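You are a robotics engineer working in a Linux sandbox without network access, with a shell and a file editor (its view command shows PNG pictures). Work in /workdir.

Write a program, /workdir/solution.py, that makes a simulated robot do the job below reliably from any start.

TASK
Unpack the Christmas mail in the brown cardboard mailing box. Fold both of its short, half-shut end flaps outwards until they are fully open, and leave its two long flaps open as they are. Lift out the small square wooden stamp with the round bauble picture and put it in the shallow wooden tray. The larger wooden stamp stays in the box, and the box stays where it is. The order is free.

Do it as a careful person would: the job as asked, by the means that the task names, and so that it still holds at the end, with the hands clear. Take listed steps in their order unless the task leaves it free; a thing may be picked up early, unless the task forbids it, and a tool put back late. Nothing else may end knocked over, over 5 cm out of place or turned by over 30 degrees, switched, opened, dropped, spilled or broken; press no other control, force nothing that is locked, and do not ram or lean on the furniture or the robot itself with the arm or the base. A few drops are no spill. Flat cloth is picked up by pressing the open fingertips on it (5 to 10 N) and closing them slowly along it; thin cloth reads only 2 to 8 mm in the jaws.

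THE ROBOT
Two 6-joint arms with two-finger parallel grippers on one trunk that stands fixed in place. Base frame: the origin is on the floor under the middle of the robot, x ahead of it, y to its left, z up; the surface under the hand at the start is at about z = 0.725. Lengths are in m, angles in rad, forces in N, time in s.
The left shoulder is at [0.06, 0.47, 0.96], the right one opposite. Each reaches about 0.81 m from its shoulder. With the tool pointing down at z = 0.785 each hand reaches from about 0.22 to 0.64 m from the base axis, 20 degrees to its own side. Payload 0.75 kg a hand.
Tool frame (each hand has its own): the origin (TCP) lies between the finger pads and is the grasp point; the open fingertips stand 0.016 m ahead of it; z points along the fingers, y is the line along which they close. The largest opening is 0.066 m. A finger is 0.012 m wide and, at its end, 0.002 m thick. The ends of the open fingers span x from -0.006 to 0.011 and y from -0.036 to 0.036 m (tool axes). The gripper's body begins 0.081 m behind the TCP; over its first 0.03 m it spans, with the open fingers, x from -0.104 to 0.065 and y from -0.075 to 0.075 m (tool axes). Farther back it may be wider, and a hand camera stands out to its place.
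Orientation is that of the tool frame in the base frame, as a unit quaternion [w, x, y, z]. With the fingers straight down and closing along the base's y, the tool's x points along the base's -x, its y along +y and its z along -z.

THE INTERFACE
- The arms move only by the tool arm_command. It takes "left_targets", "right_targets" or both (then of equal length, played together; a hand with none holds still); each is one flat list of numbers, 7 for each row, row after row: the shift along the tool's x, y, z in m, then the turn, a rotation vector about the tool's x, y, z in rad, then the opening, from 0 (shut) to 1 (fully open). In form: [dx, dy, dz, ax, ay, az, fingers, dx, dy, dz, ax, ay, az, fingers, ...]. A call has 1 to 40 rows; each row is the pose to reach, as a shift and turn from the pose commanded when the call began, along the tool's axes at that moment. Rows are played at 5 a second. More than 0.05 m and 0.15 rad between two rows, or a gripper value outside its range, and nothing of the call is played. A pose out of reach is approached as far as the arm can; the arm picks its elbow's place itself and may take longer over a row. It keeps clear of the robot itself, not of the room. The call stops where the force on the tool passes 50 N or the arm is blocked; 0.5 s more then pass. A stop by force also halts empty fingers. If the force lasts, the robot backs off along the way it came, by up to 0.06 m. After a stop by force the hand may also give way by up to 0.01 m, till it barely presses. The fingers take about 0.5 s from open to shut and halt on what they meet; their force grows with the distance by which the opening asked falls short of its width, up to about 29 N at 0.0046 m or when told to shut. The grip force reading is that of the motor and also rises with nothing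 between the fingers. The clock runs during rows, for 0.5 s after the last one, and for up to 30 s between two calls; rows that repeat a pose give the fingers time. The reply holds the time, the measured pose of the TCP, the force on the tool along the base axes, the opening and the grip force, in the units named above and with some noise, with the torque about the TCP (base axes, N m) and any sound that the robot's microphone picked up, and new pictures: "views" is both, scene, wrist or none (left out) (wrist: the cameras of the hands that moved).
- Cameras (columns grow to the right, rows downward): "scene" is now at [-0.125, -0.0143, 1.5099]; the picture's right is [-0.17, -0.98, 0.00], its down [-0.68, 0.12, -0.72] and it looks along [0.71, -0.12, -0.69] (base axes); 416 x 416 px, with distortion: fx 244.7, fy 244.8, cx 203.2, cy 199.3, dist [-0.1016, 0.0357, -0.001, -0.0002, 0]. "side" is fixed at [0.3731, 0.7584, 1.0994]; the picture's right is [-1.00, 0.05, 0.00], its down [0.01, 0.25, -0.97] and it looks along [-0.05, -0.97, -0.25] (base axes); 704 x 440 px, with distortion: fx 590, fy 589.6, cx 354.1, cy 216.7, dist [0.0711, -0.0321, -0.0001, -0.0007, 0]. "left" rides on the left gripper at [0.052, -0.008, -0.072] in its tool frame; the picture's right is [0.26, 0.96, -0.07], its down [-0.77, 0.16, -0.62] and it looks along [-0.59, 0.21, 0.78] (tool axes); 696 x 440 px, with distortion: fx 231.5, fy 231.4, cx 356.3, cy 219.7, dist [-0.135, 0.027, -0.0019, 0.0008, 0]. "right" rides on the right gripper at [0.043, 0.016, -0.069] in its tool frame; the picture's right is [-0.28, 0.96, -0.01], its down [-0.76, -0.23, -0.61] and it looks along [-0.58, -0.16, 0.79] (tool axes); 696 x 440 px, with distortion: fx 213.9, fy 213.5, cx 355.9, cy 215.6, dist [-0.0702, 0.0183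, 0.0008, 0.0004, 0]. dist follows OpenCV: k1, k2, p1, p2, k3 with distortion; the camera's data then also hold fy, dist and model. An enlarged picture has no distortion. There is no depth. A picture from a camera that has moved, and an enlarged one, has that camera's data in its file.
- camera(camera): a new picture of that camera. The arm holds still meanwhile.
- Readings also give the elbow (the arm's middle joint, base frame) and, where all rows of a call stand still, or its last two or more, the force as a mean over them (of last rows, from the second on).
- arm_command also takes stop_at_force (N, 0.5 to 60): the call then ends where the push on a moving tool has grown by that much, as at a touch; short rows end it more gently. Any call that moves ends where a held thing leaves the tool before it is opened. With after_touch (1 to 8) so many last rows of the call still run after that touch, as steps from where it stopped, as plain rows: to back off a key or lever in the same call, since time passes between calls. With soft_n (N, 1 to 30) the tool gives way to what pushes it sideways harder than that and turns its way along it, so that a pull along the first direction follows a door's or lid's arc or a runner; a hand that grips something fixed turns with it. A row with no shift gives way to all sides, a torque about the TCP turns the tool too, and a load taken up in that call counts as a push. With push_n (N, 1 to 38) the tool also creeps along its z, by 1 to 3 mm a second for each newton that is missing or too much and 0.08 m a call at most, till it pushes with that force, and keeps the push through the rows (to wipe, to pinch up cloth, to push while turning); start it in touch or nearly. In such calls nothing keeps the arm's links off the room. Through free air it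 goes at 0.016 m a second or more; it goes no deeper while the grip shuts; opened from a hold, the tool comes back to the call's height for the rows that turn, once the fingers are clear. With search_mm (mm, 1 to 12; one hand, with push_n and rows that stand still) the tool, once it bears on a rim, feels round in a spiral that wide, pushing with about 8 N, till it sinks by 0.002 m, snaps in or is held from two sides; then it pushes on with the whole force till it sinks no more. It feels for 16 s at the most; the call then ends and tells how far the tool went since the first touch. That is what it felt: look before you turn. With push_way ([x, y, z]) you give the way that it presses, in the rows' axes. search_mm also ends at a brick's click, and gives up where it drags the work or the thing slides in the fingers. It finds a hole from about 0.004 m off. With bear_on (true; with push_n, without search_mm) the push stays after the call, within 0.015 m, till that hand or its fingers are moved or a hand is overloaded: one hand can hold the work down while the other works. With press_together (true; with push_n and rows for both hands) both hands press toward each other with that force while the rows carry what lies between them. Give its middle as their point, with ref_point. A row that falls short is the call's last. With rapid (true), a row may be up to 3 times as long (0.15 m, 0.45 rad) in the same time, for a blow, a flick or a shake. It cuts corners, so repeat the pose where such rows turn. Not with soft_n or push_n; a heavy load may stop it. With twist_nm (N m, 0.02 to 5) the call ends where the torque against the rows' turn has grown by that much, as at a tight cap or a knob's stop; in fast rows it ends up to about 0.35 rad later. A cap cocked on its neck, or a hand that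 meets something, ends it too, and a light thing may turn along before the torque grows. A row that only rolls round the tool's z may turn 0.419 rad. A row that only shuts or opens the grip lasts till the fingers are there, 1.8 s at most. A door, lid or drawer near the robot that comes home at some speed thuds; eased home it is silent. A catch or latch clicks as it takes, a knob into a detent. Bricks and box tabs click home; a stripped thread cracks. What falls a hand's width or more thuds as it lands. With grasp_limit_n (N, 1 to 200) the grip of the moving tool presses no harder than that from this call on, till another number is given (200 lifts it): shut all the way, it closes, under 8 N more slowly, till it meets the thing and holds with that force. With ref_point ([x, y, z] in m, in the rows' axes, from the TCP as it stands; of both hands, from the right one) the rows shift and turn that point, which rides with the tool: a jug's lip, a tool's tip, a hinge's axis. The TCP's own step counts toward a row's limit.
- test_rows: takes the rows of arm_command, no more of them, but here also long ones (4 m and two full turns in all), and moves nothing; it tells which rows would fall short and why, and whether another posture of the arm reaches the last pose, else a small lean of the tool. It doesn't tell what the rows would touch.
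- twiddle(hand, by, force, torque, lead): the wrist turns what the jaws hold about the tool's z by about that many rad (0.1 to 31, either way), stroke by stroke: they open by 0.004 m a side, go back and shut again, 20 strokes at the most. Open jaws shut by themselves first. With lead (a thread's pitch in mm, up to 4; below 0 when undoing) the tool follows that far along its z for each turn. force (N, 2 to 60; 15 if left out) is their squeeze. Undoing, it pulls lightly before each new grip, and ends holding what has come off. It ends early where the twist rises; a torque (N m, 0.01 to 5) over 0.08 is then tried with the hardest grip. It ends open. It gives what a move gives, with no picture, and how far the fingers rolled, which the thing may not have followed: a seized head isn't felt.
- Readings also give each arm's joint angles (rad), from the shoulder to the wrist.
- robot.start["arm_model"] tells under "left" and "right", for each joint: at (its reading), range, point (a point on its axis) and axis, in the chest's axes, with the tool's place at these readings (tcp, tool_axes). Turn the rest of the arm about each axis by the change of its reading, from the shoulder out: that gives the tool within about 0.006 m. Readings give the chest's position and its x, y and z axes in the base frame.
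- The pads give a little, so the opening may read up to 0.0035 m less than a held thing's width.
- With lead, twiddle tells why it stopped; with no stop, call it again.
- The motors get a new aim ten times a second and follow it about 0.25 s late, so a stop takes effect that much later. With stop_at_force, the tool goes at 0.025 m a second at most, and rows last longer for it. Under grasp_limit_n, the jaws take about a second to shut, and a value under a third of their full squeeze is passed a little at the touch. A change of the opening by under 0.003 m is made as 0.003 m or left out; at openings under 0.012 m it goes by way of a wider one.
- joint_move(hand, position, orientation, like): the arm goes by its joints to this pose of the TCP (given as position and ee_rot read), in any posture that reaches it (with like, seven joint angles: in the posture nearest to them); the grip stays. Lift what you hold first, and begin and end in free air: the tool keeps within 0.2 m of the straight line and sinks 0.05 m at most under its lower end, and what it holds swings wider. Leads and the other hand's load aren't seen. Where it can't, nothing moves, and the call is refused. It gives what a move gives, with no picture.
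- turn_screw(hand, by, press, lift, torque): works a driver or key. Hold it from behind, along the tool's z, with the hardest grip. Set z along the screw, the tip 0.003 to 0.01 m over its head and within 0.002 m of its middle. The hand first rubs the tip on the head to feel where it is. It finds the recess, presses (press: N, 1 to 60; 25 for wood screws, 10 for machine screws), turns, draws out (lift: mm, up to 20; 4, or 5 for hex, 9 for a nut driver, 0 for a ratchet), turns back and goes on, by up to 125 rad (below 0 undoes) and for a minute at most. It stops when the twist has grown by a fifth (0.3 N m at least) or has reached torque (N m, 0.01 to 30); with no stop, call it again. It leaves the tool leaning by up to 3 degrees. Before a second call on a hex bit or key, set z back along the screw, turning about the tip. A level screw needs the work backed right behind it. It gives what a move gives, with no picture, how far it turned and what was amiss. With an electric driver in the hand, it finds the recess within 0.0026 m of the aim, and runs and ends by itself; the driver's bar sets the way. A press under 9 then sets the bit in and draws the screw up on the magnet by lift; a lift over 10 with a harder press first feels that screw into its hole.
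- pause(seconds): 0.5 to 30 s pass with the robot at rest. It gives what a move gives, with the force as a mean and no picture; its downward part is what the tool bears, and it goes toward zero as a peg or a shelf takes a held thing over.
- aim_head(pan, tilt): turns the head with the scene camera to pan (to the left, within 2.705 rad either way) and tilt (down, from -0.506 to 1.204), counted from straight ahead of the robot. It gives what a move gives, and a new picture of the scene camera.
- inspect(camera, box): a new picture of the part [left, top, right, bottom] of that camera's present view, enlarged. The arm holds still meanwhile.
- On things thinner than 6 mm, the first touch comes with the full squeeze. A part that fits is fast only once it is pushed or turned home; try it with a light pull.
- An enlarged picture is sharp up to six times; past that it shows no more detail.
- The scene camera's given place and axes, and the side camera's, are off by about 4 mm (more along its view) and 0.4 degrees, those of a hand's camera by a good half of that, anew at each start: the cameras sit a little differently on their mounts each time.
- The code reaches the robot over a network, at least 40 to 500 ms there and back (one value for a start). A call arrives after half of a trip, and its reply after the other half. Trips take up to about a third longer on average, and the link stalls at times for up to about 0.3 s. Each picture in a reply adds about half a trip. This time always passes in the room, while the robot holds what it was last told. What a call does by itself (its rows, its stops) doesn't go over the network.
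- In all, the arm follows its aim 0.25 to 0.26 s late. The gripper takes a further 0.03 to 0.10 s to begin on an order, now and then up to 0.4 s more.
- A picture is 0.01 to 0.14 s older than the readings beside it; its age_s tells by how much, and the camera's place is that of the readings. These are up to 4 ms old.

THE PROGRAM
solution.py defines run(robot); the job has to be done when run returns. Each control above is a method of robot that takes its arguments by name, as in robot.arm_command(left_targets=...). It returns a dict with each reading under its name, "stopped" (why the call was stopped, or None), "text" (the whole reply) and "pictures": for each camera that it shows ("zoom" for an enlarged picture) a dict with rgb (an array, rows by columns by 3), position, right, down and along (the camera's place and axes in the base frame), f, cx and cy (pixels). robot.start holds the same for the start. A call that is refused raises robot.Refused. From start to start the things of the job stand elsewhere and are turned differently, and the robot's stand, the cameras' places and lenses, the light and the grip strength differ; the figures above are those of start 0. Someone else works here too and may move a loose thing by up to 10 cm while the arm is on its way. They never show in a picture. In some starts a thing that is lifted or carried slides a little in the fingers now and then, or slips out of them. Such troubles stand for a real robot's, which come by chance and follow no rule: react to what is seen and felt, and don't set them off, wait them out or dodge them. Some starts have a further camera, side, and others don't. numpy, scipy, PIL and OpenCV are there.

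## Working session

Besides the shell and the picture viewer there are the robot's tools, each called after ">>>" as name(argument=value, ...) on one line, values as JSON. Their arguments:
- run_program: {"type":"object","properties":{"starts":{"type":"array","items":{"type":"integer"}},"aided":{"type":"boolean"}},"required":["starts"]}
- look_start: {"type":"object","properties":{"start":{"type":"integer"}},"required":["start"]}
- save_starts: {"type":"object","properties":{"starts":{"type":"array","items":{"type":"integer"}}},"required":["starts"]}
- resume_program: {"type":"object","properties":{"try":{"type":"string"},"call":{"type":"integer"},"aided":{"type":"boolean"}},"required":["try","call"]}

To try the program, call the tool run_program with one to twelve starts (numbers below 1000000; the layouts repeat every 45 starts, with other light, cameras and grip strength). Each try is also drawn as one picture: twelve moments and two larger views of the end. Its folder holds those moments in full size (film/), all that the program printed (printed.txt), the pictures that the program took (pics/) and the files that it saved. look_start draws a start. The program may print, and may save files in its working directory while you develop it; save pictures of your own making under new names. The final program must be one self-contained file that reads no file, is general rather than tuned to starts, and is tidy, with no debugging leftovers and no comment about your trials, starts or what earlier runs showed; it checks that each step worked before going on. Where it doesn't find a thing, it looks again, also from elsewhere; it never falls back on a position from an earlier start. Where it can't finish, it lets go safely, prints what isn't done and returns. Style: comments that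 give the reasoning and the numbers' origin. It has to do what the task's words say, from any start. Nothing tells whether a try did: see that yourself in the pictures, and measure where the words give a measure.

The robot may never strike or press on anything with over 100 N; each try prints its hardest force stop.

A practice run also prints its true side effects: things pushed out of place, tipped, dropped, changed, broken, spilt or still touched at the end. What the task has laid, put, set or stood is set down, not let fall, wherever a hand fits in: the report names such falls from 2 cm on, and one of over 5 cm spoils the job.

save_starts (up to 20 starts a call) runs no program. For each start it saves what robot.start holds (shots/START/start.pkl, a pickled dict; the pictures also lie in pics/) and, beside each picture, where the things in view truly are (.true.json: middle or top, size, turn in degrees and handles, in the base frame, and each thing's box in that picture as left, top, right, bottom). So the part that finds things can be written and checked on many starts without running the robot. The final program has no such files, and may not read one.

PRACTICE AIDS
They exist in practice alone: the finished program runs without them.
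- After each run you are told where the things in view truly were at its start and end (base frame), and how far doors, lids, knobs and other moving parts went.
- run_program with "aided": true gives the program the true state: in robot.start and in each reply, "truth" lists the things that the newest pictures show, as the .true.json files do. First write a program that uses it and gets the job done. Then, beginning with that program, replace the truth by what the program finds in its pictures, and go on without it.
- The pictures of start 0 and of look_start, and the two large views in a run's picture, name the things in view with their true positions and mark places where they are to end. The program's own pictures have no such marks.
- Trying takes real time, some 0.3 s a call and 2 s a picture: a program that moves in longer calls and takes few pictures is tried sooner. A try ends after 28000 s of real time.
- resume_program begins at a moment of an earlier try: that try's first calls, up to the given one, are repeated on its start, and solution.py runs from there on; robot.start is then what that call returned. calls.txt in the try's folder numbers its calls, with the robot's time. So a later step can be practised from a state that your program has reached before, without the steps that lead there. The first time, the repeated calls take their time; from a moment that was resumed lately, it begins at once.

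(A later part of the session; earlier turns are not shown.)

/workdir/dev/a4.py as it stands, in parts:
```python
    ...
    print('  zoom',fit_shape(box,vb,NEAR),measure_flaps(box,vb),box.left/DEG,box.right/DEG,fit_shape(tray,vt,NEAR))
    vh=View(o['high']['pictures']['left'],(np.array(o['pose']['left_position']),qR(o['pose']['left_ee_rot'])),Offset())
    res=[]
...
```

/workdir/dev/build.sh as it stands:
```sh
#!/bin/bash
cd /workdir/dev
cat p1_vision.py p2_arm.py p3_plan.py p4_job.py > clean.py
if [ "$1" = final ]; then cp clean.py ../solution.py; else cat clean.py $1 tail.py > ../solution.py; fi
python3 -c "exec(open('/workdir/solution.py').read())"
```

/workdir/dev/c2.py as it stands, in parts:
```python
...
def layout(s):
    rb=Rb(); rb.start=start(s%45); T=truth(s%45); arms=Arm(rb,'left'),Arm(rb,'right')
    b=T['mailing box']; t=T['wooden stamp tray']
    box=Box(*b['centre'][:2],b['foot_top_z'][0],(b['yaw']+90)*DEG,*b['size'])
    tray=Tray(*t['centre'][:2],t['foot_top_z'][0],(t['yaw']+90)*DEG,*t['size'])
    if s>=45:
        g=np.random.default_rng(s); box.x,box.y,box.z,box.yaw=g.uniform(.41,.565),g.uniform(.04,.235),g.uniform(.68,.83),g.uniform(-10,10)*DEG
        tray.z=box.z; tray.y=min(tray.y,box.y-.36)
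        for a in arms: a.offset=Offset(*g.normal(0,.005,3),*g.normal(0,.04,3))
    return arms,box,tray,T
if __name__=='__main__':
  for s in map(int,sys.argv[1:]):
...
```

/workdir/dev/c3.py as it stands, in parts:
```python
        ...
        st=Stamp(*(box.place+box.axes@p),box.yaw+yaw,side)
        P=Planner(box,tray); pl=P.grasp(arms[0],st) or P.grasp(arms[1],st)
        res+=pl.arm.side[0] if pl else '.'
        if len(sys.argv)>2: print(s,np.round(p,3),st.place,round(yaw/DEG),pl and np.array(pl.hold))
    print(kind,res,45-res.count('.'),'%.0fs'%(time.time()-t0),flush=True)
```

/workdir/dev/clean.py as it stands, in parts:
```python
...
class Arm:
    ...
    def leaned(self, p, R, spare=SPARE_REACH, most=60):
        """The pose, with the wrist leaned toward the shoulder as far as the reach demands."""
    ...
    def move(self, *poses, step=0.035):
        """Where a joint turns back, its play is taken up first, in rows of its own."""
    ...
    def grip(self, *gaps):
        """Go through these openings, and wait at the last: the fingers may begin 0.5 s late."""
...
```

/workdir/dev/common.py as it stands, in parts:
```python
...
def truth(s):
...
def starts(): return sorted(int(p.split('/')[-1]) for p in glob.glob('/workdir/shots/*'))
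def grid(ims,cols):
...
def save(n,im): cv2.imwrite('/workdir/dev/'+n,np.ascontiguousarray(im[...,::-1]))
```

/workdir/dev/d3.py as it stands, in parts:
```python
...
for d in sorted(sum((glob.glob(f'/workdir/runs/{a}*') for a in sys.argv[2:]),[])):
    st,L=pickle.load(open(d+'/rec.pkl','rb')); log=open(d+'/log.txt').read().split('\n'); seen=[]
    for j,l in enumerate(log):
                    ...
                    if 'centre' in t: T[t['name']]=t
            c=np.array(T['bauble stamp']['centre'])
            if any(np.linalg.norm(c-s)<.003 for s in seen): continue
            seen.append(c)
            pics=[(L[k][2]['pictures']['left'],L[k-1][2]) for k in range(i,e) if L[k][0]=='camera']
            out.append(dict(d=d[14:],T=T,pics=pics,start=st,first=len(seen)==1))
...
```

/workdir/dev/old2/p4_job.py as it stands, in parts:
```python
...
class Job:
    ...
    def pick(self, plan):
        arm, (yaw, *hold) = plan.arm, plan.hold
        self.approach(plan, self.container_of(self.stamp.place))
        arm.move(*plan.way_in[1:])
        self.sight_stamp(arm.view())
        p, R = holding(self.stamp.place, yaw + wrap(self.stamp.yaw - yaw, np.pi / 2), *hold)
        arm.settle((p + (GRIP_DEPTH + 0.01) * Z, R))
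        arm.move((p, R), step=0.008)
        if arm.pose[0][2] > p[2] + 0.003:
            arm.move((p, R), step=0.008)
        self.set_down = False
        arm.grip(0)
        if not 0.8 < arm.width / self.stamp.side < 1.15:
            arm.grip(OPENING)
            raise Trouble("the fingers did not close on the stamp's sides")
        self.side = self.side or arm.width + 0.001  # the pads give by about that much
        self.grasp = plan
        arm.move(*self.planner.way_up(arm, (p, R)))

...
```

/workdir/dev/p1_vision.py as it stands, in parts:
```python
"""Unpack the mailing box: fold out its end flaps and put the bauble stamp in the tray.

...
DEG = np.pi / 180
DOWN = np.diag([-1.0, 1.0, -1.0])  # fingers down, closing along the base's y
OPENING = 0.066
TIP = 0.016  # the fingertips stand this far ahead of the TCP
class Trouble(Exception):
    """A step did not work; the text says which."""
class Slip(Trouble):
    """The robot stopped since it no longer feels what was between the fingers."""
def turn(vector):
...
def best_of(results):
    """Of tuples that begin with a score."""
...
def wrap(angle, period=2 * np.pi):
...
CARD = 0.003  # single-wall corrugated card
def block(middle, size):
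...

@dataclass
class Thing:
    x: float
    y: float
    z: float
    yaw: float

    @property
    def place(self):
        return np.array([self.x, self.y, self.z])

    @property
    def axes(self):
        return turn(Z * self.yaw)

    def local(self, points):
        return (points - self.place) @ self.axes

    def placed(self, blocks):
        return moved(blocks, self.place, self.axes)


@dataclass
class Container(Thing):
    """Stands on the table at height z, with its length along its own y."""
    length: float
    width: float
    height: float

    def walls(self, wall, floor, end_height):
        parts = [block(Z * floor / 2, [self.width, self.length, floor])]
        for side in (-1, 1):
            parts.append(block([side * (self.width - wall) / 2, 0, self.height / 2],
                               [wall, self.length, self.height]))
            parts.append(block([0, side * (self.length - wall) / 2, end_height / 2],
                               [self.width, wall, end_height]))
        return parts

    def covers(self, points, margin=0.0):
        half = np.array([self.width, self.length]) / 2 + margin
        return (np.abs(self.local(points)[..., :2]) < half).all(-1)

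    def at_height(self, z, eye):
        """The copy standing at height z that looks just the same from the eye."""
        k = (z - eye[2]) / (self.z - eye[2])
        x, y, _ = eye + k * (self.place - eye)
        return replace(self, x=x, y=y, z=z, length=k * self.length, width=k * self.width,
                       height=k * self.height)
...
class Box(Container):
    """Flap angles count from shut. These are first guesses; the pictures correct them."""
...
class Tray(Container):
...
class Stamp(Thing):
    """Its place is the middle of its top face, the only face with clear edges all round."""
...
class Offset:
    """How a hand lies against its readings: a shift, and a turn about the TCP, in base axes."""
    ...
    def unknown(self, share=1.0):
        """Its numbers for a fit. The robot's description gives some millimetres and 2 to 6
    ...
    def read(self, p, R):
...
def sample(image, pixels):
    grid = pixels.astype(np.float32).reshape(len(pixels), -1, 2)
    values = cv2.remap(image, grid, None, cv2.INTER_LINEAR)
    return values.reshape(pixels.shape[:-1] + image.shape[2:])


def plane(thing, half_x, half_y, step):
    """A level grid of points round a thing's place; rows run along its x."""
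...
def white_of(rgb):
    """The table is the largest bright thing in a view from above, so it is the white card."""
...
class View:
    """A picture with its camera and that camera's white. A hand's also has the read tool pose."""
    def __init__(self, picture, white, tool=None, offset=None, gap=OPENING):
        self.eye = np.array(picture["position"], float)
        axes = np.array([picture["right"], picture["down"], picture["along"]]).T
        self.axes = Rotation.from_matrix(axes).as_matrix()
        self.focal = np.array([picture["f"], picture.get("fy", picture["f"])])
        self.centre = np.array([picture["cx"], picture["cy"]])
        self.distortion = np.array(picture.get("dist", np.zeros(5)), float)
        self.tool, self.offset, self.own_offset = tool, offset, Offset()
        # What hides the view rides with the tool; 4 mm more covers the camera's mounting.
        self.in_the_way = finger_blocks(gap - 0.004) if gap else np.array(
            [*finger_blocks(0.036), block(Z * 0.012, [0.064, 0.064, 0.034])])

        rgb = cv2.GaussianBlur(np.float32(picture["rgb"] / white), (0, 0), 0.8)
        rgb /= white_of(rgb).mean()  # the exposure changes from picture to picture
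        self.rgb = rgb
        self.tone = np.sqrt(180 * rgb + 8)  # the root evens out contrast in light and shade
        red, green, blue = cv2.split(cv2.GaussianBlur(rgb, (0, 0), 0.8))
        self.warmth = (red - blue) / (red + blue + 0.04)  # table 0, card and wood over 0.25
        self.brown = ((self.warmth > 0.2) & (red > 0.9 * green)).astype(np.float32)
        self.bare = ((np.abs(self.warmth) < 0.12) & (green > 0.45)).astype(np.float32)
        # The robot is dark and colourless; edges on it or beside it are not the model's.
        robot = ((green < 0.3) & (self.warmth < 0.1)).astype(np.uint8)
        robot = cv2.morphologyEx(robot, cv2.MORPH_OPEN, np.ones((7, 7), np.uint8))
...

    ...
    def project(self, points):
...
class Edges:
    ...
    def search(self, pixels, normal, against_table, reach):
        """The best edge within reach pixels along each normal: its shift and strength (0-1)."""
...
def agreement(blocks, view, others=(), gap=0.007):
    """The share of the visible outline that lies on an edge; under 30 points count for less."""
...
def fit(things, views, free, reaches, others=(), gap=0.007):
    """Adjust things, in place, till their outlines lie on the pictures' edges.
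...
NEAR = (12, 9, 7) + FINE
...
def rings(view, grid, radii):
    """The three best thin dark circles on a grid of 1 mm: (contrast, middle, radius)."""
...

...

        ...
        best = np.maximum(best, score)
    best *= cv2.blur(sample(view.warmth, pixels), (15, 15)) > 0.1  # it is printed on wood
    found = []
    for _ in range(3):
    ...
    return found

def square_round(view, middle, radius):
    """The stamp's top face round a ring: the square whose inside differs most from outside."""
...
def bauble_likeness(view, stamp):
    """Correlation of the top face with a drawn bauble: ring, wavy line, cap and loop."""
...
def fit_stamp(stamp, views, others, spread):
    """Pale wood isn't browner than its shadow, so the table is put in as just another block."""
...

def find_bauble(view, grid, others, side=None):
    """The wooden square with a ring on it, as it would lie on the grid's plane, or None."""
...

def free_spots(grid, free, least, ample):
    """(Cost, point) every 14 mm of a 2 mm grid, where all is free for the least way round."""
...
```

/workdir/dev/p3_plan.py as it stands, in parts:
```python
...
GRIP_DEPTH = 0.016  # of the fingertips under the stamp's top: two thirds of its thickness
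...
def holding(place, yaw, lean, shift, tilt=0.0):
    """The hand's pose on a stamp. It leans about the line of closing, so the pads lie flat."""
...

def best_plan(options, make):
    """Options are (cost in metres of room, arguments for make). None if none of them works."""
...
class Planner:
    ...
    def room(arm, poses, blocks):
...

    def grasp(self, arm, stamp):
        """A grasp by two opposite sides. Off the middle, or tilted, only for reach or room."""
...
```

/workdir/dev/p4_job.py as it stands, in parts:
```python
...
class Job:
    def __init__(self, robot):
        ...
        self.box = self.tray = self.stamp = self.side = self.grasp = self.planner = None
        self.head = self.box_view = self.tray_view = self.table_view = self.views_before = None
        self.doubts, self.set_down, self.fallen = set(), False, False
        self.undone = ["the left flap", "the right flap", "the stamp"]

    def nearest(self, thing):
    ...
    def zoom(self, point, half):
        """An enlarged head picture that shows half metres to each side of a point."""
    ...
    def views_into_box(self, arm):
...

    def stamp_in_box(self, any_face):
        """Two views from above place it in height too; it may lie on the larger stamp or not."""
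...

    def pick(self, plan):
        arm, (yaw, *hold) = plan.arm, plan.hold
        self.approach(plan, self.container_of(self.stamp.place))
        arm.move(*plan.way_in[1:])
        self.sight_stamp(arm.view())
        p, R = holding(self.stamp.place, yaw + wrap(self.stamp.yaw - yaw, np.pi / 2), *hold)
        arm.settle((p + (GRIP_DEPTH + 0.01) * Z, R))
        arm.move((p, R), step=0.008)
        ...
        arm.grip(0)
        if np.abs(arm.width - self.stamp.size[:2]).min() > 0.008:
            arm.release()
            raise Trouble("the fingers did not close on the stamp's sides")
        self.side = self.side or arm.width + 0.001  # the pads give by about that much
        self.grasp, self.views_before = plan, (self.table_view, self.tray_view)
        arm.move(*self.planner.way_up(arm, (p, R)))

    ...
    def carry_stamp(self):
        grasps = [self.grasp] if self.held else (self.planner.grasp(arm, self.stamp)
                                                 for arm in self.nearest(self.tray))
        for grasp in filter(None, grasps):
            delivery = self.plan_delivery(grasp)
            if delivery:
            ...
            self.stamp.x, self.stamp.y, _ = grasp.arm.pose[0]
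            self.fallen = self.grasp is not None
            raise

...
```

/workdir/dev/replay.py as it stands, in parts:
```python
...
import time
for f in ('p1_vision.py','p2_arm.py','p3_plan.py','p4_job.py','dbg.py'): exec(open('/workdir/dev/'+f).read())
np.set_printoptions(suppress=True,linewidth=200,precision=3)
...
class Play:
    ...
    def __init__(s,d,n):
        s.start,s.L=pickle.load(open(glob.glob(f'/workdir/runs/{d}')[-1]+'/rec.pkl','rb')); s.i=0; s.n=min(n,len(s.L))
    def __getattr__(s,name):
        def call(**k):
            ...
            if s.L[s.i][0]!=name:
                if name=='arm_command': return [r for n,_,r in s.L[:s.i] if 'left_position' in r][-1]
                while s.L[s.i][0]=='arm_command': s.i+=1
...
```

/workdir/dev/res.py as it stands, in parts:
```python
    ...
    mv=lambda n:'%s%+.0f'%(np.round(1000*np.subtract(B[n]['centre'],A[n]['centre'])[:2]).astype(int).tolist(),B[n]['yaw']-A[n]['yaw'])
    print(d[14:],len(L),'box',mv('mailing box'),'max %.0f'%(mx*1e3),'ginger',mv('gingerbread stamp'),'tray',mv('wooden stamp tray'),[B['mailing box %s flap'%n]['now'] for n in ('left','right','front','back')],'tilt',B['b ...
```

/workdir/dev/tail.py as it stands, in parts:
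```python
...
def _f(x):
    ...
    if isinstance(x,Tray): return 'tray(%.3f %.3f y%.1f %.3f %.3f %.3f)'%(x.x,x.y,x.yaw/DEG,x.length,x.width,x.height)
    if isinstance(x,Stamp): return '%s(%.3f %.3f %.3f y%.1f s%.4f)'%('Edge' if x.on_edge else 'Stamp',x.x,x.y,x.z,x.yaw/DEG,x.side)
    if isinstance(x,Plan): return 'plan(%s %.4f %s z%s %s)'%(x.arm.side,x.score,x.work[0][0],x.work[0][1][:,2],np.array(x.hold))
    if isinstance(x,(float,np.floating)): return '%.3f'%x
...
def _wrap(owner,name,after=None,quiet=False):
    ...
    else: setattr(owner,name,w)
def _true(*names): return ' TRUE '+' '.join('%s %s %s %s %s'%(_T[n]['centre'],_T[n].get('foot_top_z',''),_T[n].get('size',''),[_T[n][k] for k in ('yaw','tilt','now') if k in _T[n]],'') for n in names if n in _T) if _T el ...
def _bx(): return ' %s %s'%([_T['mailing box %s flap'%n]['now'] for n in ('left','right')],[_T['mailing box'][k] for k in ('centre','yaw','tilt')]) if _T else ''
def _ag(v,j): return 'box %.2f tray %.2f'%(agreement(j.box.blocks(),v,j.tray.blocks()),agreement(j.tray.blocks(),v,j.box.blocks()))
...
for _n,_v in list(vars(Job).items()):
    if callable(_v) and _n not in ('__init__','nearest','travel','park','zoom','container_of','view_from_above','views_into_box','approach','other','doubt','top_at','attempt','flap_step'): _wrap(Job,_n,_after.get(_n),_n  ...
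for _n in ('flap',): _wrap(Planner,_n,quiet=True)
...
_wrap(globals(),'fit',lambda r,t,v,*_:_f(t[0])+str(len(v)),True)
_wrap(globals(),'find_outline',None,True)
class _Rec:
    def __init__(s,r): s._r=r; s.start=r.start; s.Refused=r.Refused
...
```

View /workdir/dev/v.png

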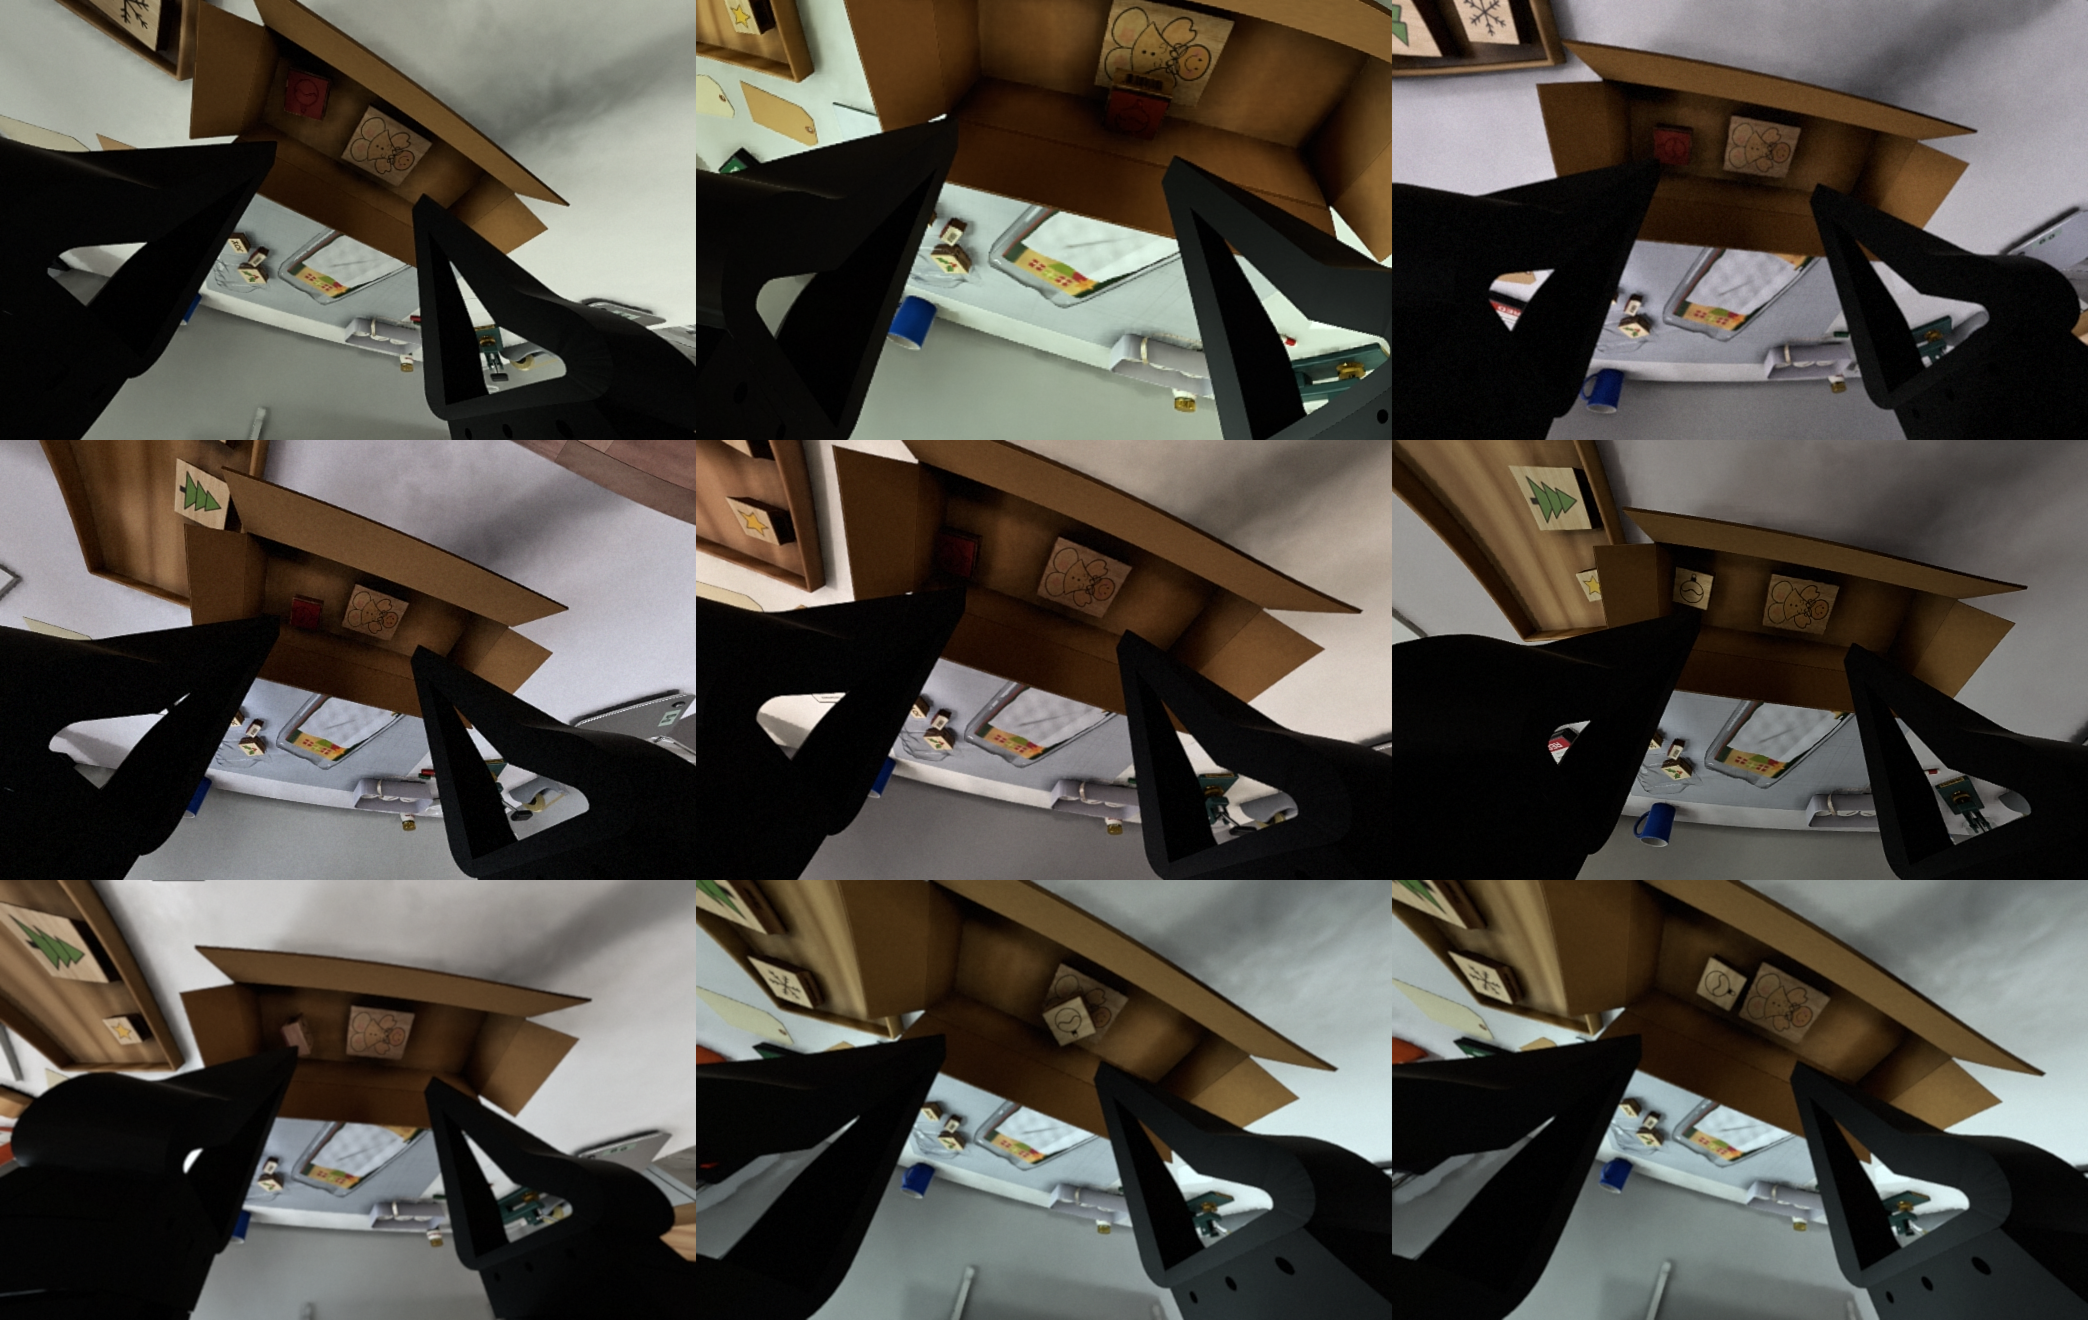

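```bash
cd /workdir/dev; cat > d4.py <<'E'
from replay import *
from replay import _draw
import re,os
def case(o):
    T=o['T']; b=T['mailing box']; t=T['wooden stamp tray']
    box=Box(*b['centre'][:2],b['foot_top_z'][0],(b['yaw']+90)*DEG,*b['size'],*[T['mailing box %s flap'%n]['now']*DEG for n in ('left','right','front','back')])
    white=white_of(o['start']['pictures']['left']['rgb']); views=[]
    for pic,r in o['pics']:
        w,*xyz=r['left_ee_rot']; views.append(View(pic,white,(np.array(r['left_position']),Rotation.from_quat([*xyz,w]).as_matrix()),Offset()))
    m=re.search(r'measure_height.*box\((\S+) (\S+) (\S+) y\S+ (\S+) (\S+) (\S+).*off\((.*?)\)',open('/workdir/runs/'+o['d']+'/log.txt').read())
    v=np.array(m.group(7).replace('|',' ').split(),float); off=Offset(*v[:3]/1e3,*v[3:]*DEG)
    b0=[t for t in o['start']['truth'] if t['name']=='mailing box'][0]
    shift=np.array([float(m.group(k)) for k in (1,2,3)])-[*b0['centre'][:2],b0['foot_top_z'][0]]
    box.x+=shift[0]; box.y+=shift[1]; box.z+=shift[2]; box.length,box.width,box.height=[float(m.group(k)) for k in (4,5,6)]
    for view in views:
        view.offset=replace(off); sc=fit([box],[view],view.offset.unknown(.15),NEAR)
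    s=T['bauble stamp']
    return box,views,s['size'][0],np.array([*s['centre'][:2],s['foot_top_z'][1]])+shift,s
if __name__=='__main__':
  ims=[]
  for o in pickle.load(open('/tmp/drop.pkl','rb')):
    box,views,side,top,s=case(o)
    st=Stamp(*top,s['yaw']*DEG,side)
    c=[np.median(sample(v.rgb,v.project(plane(st,.008,.008,.001))).reshape(-1,3),0) for v in views]
    fl=sample(views[1].rgb,views[1].project(plane(box,box.width/2,box.length/2,.002))).reshape(-1,3)
    print(o['d'],s['tilt'],c,[x[0]/x[1] for x in c],np.percentile(fl[:,0]/(fl[:,1]+.003),[10,50,90]))
    if not o['first']:
        for v in views: ims.append((255*np.clip(sample(v.rgb,v.project(plane(replace(box,z=top[2]),.075,.19,.001)))*1.6,0,1)**.6).astype(np.uint8))
  save('v.png',grid(ims,4))
E
python3 d4.py | sed 's/np.float32//g; s/array//g'
```

```text
015_start141 0 [([0.779, 0.658, 0.495], dtype=float32), ([0.706, 0.582, 0.43 ], dtype=float32)] [(1.1841375), (1.2130562)] [1.222 1.495 1.729]
015_start141 180 [([0.289, 0.084, 0.074], dtype=float32), ([0.323, 0.087, 0.074], dtype=float32)] [(3.4328332), (3.6933782)] [1.333 1.525 2.103]
015_start142 0 [([0.961, 0.803, 0.539], dtype=float32), ([0.88 , 0.71 , 0.462], dtype=float32)] [(1.1970267), (1.2394344)] [1.197 1.677 2.051]
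015_start142 169 [([0.185, 0.022, 0.007], dtype=float32), ([0.158, 0.022, 0.008], dtype=float32)] [(8.502196), (7.3301973)] [0.    1.654 1.963]
015_start143 0 [([0.936, 0.796, 0.585], dtype=float32), ([0.743, 0.615, 0.442], dtype=float32)] [(1.1750039), (1.2083853)] [1.292 1.554 2.036]
015_start143 180 [([0.351, 0.101, 0.068], dtype=float32), ([0.322, 0.078, 0.056], dtype=float32)] [(3.466867), (4.1521935)] [1.336 1.548 2.194]
015_start144 0 [([0.79 , 0.615, 0.412], dtype=float32), ([0.626, 0.477, 0.314], dtype=float32)] [(1.2844703), (1.3138523)] [1.328 1.639 2.002]
015_start144 180 [([0.26 , 0.033, 0.034], dtype=float32), ([0.205, 0.02 , 0.027], dtype=float32)] [(7.8340173), (10.408521)] [1.42  1.646 2.263]
015_start145 0 [([0.738, 0.589, 0.439], dtype=float32), ([0.67 , 0.531, 0.385], dtype=float32)] [(1.2512324), (1.2629081)] [1.381 1.62  2.133]
015_start145 180 [([0.128, 0.018, 0.021], dtype=float32), ([0.119, 0.014, 0.017], dtype=float32)] [(7.0697174), (8.213535)] [1.397 1.613 2.279]
015_start146 0 [([0.94 , 0.787, 0.508], dtype=float32), ([0.803, 0.662, 0.418], dtype=float32)] [(1.1944152), (1.2145472)] [1.351 1.591 2.119]
015_start146 0 [([0.549, 0.425, 0.237], dtype=float32), ([0.534, 0.421, 0.233], dtype=float32)] [(1.2926562), (1.2685163)] [1.35  1.575 2.091]
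015_start147 0 [([0.808, 0.682, 0.532], dtype=float32), ([0.758, 0.634, 0.492], dtype=float32)] [(1.184756), (1.1939945)] [1.325 1.574 1.894]
015_start147 90 [([0.55 , 0.404, 0.339], dtype=float32), ([0.487, 0.342, 0.269], dtype=float32)] [(1.362564), (1.4242802)] [1.365 1.598 1.933]
015_start148 0 [([0.726, 0.605, 0.432], dtype=float32), ([0.668, 0.548, 0.386], dtype=float32)] [(1.2006936), (1.2181622)] [1.343 1.534 1.813]
015_start148 0 [([0.627, 0.518, 0.367], dtype=float32), ([0.581, 0.472, 0.325], dtype=float32)] [(1.2118155), (1.2293591)] [1.336 1.538 1.823]
015_start148 0 [([0.712, 0.587, 0.422], dtype=float32), ([0.664, 0.537, 0.373], dtype=float32)] [(1.2124814), (1.237072)] [1.33  1.501 1.85 ]
```

View /workdir/dev/v.png

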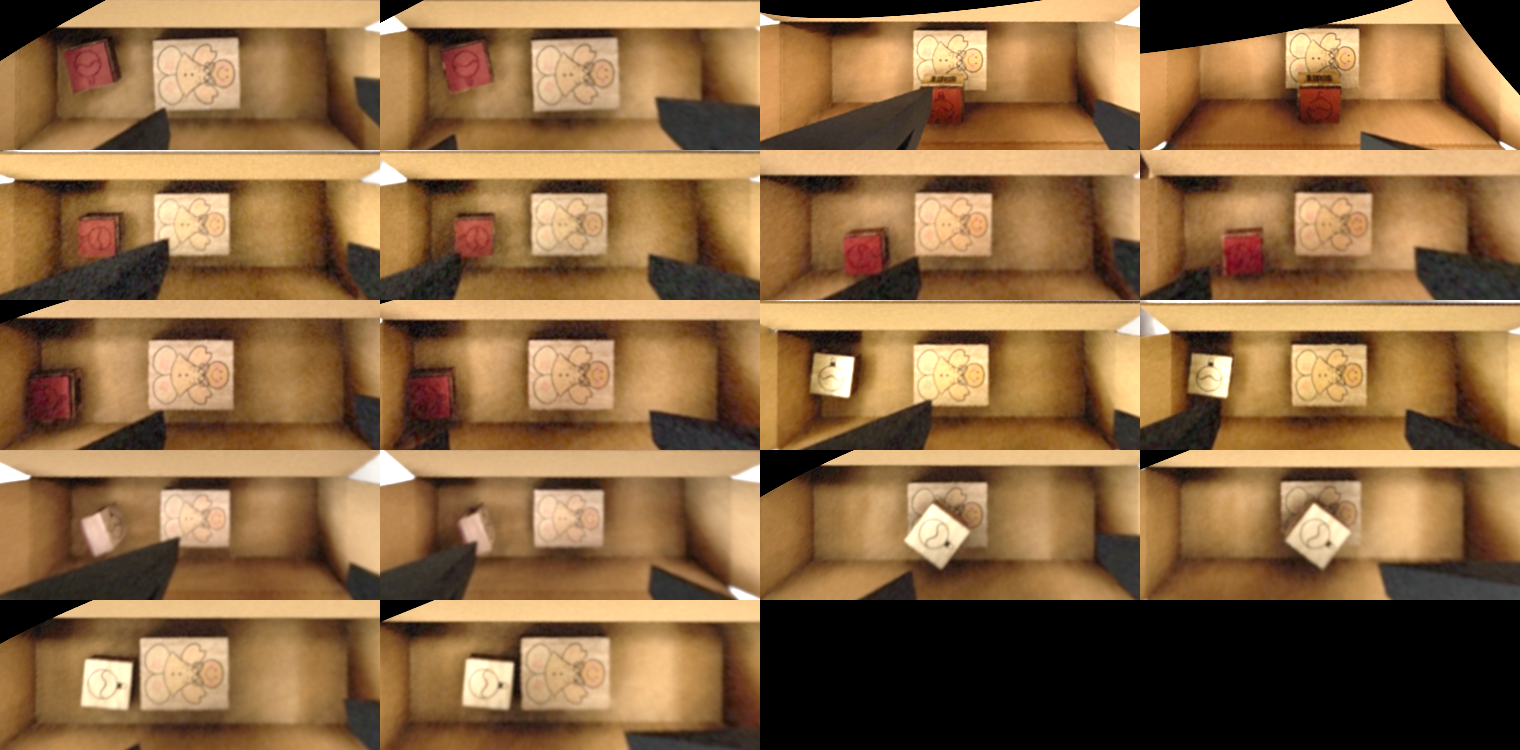

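```bash
cd /workdir/dev; cat > ed.py <<'E'
def sub(f,a,b):
    s=open(f).read(); assert s.count(a)==1,(f,a,s.count(a)); open(f,'w').write(s.replace(a,b))
def between(f,a,b,new):
    s=open(f).read(); i=s.index(a); j=s.index(b,i) if b else len(s); open(f,'w').write(s[:i]+new+s[j:])
E
python3 - <<'E'
from ed import *
from common import *
print({(truth(s).get(n) or {}).get('tilt') for s in starts() for n in ('bauble stamp','star stamp','tree stamp','snowflake stamp','gingerbread stamp')},len(starts()))
between('p1_vision.py','@dataclass\nclass Stamp','@dataclass\nclass Offset','''@dataclass
class Stamp(Thing):
    """Its place is the middle of its top face, the only face with clear edges all round."""
    side: float
    rubber_up: bool = False  # as it may land after a fall

    THICK = 0.023  # wood and rubber; good to 3 mm, and setting down feels for the rest
    RUBBER = 0.92  # the rubber's side over the wood's
    RING = 0.306  # radius of the bauble in the picture over the stamp's side
    RING_SHIFT = 0.08  # it sits off the middle by this share, to leave room for its cap

    def blocks(self):
        side = self.side * (self.RUBBER if self.rubber_up else 1)
        return self.placed([block([0, 0, 0], [side, side, 0.0002])])


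''')
sub('p1_vision.py','''        self.bare = (''','''        self.red = (red > 2.7 * green + 0.02).astype(np.float32)  # card up to 2.3, rubber from 3.4
        self.bare = (''')
sub('p1_vision.py','''    best *= cv2.blur(sample(view.warmth, pixels), (15, 15)) > 0.1  # it is printed on wood
''','''    best *= cv2.blur(sample(view.warmth - 2 * view.red, pixels), (15, 15)) > 0.1  # on wood alone
''')
between('p1_vision.py','def find_bauble(','def free_spots(','''def find_bauble(view, grid, others, sides):
    """The wooden square with the bauble on it, as it would lie on the grid's plane, or None."""
    for contrast, middle, radius in rings(view, grid, np.arange(*sides, 0.0015) * Stamp.RING):
        if contrast > 0.01:
            stamp = square_round(view, middle, radius)
            fit_stamp(stamp, [view], others, {"side": 0.002})
            if bauble_likeness(view, stamp) > 0.45:  # other round drawings reach about 0.25
                return stamp
    return None


def find_rubber(view, grid, others, sides):
    """The same for the red square that the stamp shows when it lies upside down."""
    red = np.uint8(cv2.blur(sample(view.red, view.project(grid)), (5, 5)) > 0.5)
    for outline in cv2.findContours(red, cv2.RETR_EXTERNAL, cv2.CHAIN_APPROX_SIMPLE)[0]:
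        points = grid[outline[:, 0, 1], outline[:, 0, 0]]
        middle, size, yaw = cv2.minAreaRect(np.float32(points[:, :2]))
        filled = 1e-6 * cv2.contourArea(outline) > 0.75 * np.prod(size)
        size = np.array(size) / Stamp.RUBBER
        if filled and sides[0] < size.min() and size.max() < sides[1]:
            stamp = Stamp(*middle, points[0, 2], yaw * DEG, size.mean(), rubber_up=True)
            fit_stamp(stamp, [view], others, {"side": 0.002})
            return stamp
    return None


''')
between('p4_job.py','    def stamp_in_box(','    def pick(self, plan):','''    @property
    def sides(self):
        """What the stamp's side may seem to be: it fits the fingers, which then measure it."""
        return (0.8 * self.side, 1.2 * self.side) if self.side else (0.032, 0.064)

    def place_stamp(self, stamp, views, spread):
        """Fit its height too, from two views or from its size. Returns the agreement."""
        stamp.side = self.side or stamp.side
        return fit_stamp(stamp, views, self.planner.blocks,
                         {"z": 0.005, "side": 0.0005 if self.side else spread})

    def stamp_in_box(self):
        """Look from above with a hand; it may lie on the larger stamp or beside it."""
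        arm, box = self.nearest(self.box)[0], self.box
        views = self.views_into_box(arm)
        for view in views:
            view.offset = replace(self.calibration[arm])
            fit([box], [view], view.offset.unknown(0.15), NEAR, self.tray.blocks())
        floor, results = plane(box, box.width / 2, box.length / 2, 0.001) + CARD * Z, []
        for layers, view, find in itertools.product((2, 1), views, (find_bauble, find_rubber)):
            stamp = find(view, floor + layers * Stamp.THICK * Z, box.blocks(), self.sides)
            if stamp:
                results.append((self.place_stamp(stamp, views, 0.005), stamp))
        return results and best_of(results)[1]

    def stamp_outside(self):
        """Look with the head on the table and in the tray: where it last was, then all round."""
        for step in itertools.product((0, -0.18, 0.18), (0, -0.18, 0.18), [0]):
            point = (self.stamp or self.box).place + step
            point[2] = self.box.z + Stamp.THICK + Tray.BOARD * self.tray.covers(point)
            view, grid = self.zoom(point, 0.14), plane(Thing(*point, 0), 0.12, 0.12, 0.001)
            for find in (find_bauble, find_rubber) if self.grasp else (find_bauble,):
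                stamp = find(view, grid, self.planner.blocks, self.sides)
                if stamp and not self.box.covers(stamp.place):
                    return stamp
        return None

    def locate_stamp(self):
        looks = [self.stamp_in_box, self.stamp_outside]
        if self.stamp and not self.box.covers(self.stamp.place):
            looks.reverse()
        stamp = looks[0]() or looks[1]()
        if not stamp:
            raise Trouble("the bauble stamp was not found")
        self.stamp = stamp

    def sight_stamp(self, view):
        """Place the stamp as this hand sees it, from close above."""
        old = self.stamp
        find = find_rubber if old.rubber_up else find_bauble
        new = find(view, plane(old, 0.05, 0.05, 0.001), self.planner.blocks, self.sides)
        if not new or np.linalg.norm(new.place - old.place) > 0.02:
            raise Trouble("the stamp is no longer where it was")
        self.stamp = replace(new, side=old.side)
        self.place_stamp(self.stamp, [view], 0.001)

''')
sub('p4_job.py','''        if np.abs(arm.width - self.stamp.size[:2]).min() > 0.008:
''','''        if not 0.8 < arm.width / self.stamp.side < 1.15 + abs(skew):
''')
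sub('p4_job.py','''        self.grasp, self.views_before = plan, (self.table_view, self.tray_view)
''','''        self.grasp = plan
''')
sub('p4_job.py',''' = self.table_view = self.views_before = None
        self.doubts, self.set_down, self.fallen = set(), False, False
''',''' = self.table_view = None
        self.doubts, self.set_down = set(), False
''')
sub('p4_job.py','''            self.fallen = self.grasp is not None
''','')
sub('p4_job.py','''        arm, (yaw, *hold) = plan.arm, plan.hold
''','''        arm, hold = plan.arm, plan.hold
''')
sub('p4_job.py','''        p, R = holding(self.stamp.place, yaw + wrap(self.stamp.yaw - yaw, np.pi / 2), *hold)
''','''        yaw = hold.yaw + wrap(self.stamp.yaw - hold.yaw, np.pi / 2)
        p, R = replace(hold, yaw=yaw).pose(self.stamp.place)
''')
sub('p4_job.py','abs(skew)','abs(hold.skew)')
between('p3_plan.py','@dataclass\nclass Plan','def best_plan','''@dataclass
class Hold:
    """How a hand lies on the stamp. All but yaw and lean are there only for reach or room."""
    yaw: float  # of the two sides that it takes
    lean: float  # about the line of closing, so the pads still lie flat
    shift: float = 0.0  # along those sides
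    tilt: float = 0.0  # toward one finger
    skew: float = 0.0  # turned against the stamp, which the closing fingers then bring in line
    depth: float = GRIP_DEPTH

    def pose(self, place):
        level = turn(Z * (self.yaw + self.skew))
        R = level @ turn(X * self.tilt) @ turn(-Y * self.lean) @ DOWN
        return place + level[:, 0] * self.shift - Z * self.depth - R[:, 2] * TIP, R

    @property
    def cost(self):
        """In metres of room: a half turn is worth 6 mm, as are 23 degrees of lean or 9 of tilt."""
        return np.abs([self.yaw, self.lean, self.shift, self.tilt, self.skew,
                       self.depth - GRIP_DEPTH]) @ [0.002, 0.015, 0.6, 0.04, 0.03, 1]


@dataclass
class Plan:
    arm: Arm
    way_in: list  # poses from above the box down to where the work begins
    work: list
    way_out: list
    score: float  # the room round the hand, less a cost for awkwardness
    hold: Hold = None
    closed: range = range(0)  # the poses of work at which the fingers are closed round a flap


''')
between('p3_plan.py','    def grasp(self',None,'''    def grasp(self, arm, stamp, cramped=False):
        """A grasp by two opposite sides; in a cramped place, more awkward ones are tried too."""
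        def both_ways(*steps):
            return np.array([0, *steps, *-np.array(steps)])

        def make(hold):
            return self.plan(arm, [hold.pose(stamp.place)], self.blocks, hold=hold)

        choices = [wrap(stamp.yaw + np.arange(4) * np.pi / 2),
                   both_ways(4, 8, 12, 20, 28, 36, 44) * DEG]
        if cramped:
            # A skewed stamp must still pass between fingers 16 mm wide, with 3 mm to each side.
            skews = [skew for skew in both_ways(12, 22) * DEG
                     if (stamp.side + 0.016 * abs(np.sin(skew))) / np.cos(skew) < OPENING - 0.006]
            choices += [both_ways(0.006, 0.012), both_ways(7, 14) * DEG, skews, (GRIP_DEPTH, 0.011)]
        else:
            choices += [both_ways(0.006), both_ways(6) * DEG]
        holds = itertools.starmap(Hold, itertools.product(*choices))
        return best_plan([(hold.cost, hold) for hold in holds], make)

    def put_down(self, grasp, stamp, spots, taker=None):
        """Where to set the held stamp, of spots (cost, point); a taker must be able to grasp it."""
        def make(spot, yaw, slant):
            there = Stamp(*spot + Z * (Stamp.THICK + abs(slant) * stamp.side / 2), yaw, stamp.side)
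            hold = replace(grasp.hold, yaw=yaw, lean=grasp.hold.lean + slant, tilt=0, skew=0)
            plan = self.plan(grasp.arm, [hold.pose(there.place)], self.blocks)
            if plan and taker:
                onward = self.grasp(taker, there)
                return onward and replace(plan, score=min(plan.score, onward.score + 0.005))
            return plan

        # In a tight place it may land on an edge: at 12 degrees its middle then sinks by 5 mm.
        choices = itertools.product(spots, np.arange(-180, 180, 30) * DEG, (-12 * DEG, 0, 12 * DEG))
        return best_plan([(cost + 0.001 * abs(yaw) + 0.04 * abs(slant), spot, yaw, slant)
                          for (cost, spot), yaw, slant in choices], make)
''')
sub('p4_job.py','''        grasps = [self.grasp] if self.held else (self.planner.grasp(arm, self.stamp)
                                                 for arm in self.nearest(self.tray))
''','''        grasps = [self.grasp] if self.held else (
            self.planner.grasp(arm, self.stamp, cramped)
            for cramped in (False, True) for arm in self.nearest(self.tray))
''')
sub('tail.py',"np.array(x.hold))","np.array(list(vars(x.hold).values())) if x.hold else '')")
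sub('tail.py',"'Edge' if x.on_edge","'Rubber' if x.rubber_up")
sub('tail.py',"_wrap(globals(),'find_outline',None,True)\n","")
sub('tail.py',"'top_at'","'place_stamp'")
sub('c3.py',"P.grasp(arms[1],st)","P.grasp(arms[1],st) or P.grasp(arms[0],st,True) or P.grasp(arms[1],st,True)")
sub('c3.py',"np.array(pl.hold)","pl.hold")
E
cat > d5.py <<'E'
from d4 import *
for o in pickle.load(open(sys.argv[1],'rb')):
    box,views,side,top,s=case(o)
    j=Job.__new__(Job); j.box=box; j.side=None if o['first'] else side; j.tray=Tray(0,-2,0,0,.1,.1,.1); j.planner=Planner(box,j.tray)
    j.nearest=lambda b:[0]; j.views_into_box=lambda a:views; j.calibration={0:views[0].offset}
    sc=[]; ps=j.place_stamp; j.place_stamp=lambda st,*a:(sc.append((ps(st,*a),st.z-top[2])),sc[-1][0])[1]
    t=time.time(); st=j.stamp_in_box()
    print(o['d'],s['tilt'],st and (np.round((st.place-top)*1e3),round(wrap(st.yaw/DEG-s['yaw'],90)),round((st.side-side)*1e3,1),st.rubber_up),' '.join('%.2f/%.0f'%(a,b*1e3) for a,b in sc),'%.0fs'%(time.time()-t))
E
python3 c3.py top,front,floor > o1.txt & python3 d5.py /tmp/drop.pkl | sed 's/np.float64//; s/array//'; wait; cat o1.txt
```

```text
{0, None} 45
015_start141 0 (([ 0.,  0., -1.]), 0, 0.8, False) 0.98/-1 0.97/-1 0.96/-3 0.48/-18 1s
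015_start141 180 (([ 0., -1., -5.]), 0, -0.3, True) 0.19/20 0.25/27 0.70/-5 0.32/6 1s
015_start142 0 (([-1., -1., -1.]), -1, -0.4, False) 0.97/-1 0.98/-1 0.21/-32 0.18/-32 1s
015_start142 169 (([ 2., -0., -8.]), 1, -0.1, True) 0.32/-12 0.47/-8 1s
015_start143 0 (([ 1.,  0., -6.]), 0, 0.7, False) 0.98/-6 0.98/-6 0.58/-23 0.50/-22 1s
015_start143 180 (([ 2., -1., -6.]), -1, -0.2, True) 0.37/21 0.35/18 0.67/-6 0.68/-6 1s
015_start144 0 (([-1.,  1.,  1.]), 0, 0.1, False) 0.99/1 0.99/1 0.64/-21 0.64/-22 1s
015_start144 180 (([-7.,  4.,  3.]), -1, 0.2, True) 0.35/21 0.49/16 0.63/3 0.60/-2 1s
015_start145 0 (([-1.,  0.,  2.]), 0, 0.5, False) 0.98/2 0.99/2 0.64/-29 0.62/-27 1s
015_start145 180 (([-0., -0., -1.]), 0, -0.1, True) 0.40/14 0.42/15 0.58/-1 0.50/-4 1s
015_start146 0 (([ 2.,  0., -7.]), 0, 0.3, False) 0.56/4 0.57/3 0.99/-7 0.54/-16 1s
015_start146 0 (([ 1., -1., -5.]), 0, 0.0, False) 0.30/23 0.33/21 0.98/-5 0.99/-5 1s
015_start147 0 (([ 2.,  0., -4.]), 0, 1.3, False) 0.98/-4 0.98/-4 0.65/-28 0.65/-28 1s
015_start147 90 []  1s
015_start148 0 (([-1., -0., -0.]), -1, 0.8, False) 0.98/-0 0.98/-0 0.49/-30 0.57/-30 1s
015_start148 0 (([-2.,  1.,  3.]), 0, 0.1, False) 0.98/3 0.98/3 0.33/-30 0.28/-26 1s
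015_start148 0 (([-4.,  2.,  4.]), 0, 0.1, False) 0.97/6 0.98/5 0.98/4 0.98/4 1s
top lllllllllllllllllllllllllllllllllllllllllllll 45 31s
front lllllllllllllllllllllllllllllllllllllllllllll 45 60s
floor l.ll......lll..l.lllll.....lll...ll.l...l.... 19 207s
```

```bash
cd /workdir/dev; cat > x_drop.py <<'E'


# practice only: let the stamp fall on purpose, to try the recovery
_deliver=Job.deliver; _drops=[3]; _fails=[0]
def _drop(self,plan,check=True):
    if not _drops[0] or not check: return _deliver(self,plan,check)
    arm=plan.arm
    if _drops[0]==1 and not self.tray.covers(plan.work[0][0]): return _deliver(self,plan,check)
    _drops[0]-=1
    rng=np.random.default_rng(int(abs(self.box.x)*1e7)+_drops[0])
    p,R=arm.pose; d=plan.way_in[0][0]-p; d[2]=0
    if _drops[0]==2: d=turn(Z*rng.uniform(0,6.3))@X*rng.uniform(.01,.04)*[.5,1,0]-Z*rng.uniform(0,.06)
    elif self.box.covers(p): d=d*rng.uniform(.75,1)
    else: d=d*rng.uniform(.2,1)
    arm.move(arm.leaned(p+d,R))
    arm.grip(arm.width+0.006); arm.grip(0)
    raise Slip('practice drop')
Job.deliver=_drop
_attempt=Job.attempt
def _att(self,step):
    ok=_attempt(self,step); _fails[0]+=not ok
    if _fails[0]>2+3-_drops[0]: raise SystemError('GAVE UP')
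    return ok
Job.attempt=_att
_run0=run
def run(robot):
    try: _run0(robot)
    except SystemError as e: print(e)
E
./build.sh x_drop.py
```

```text
(no output)
```

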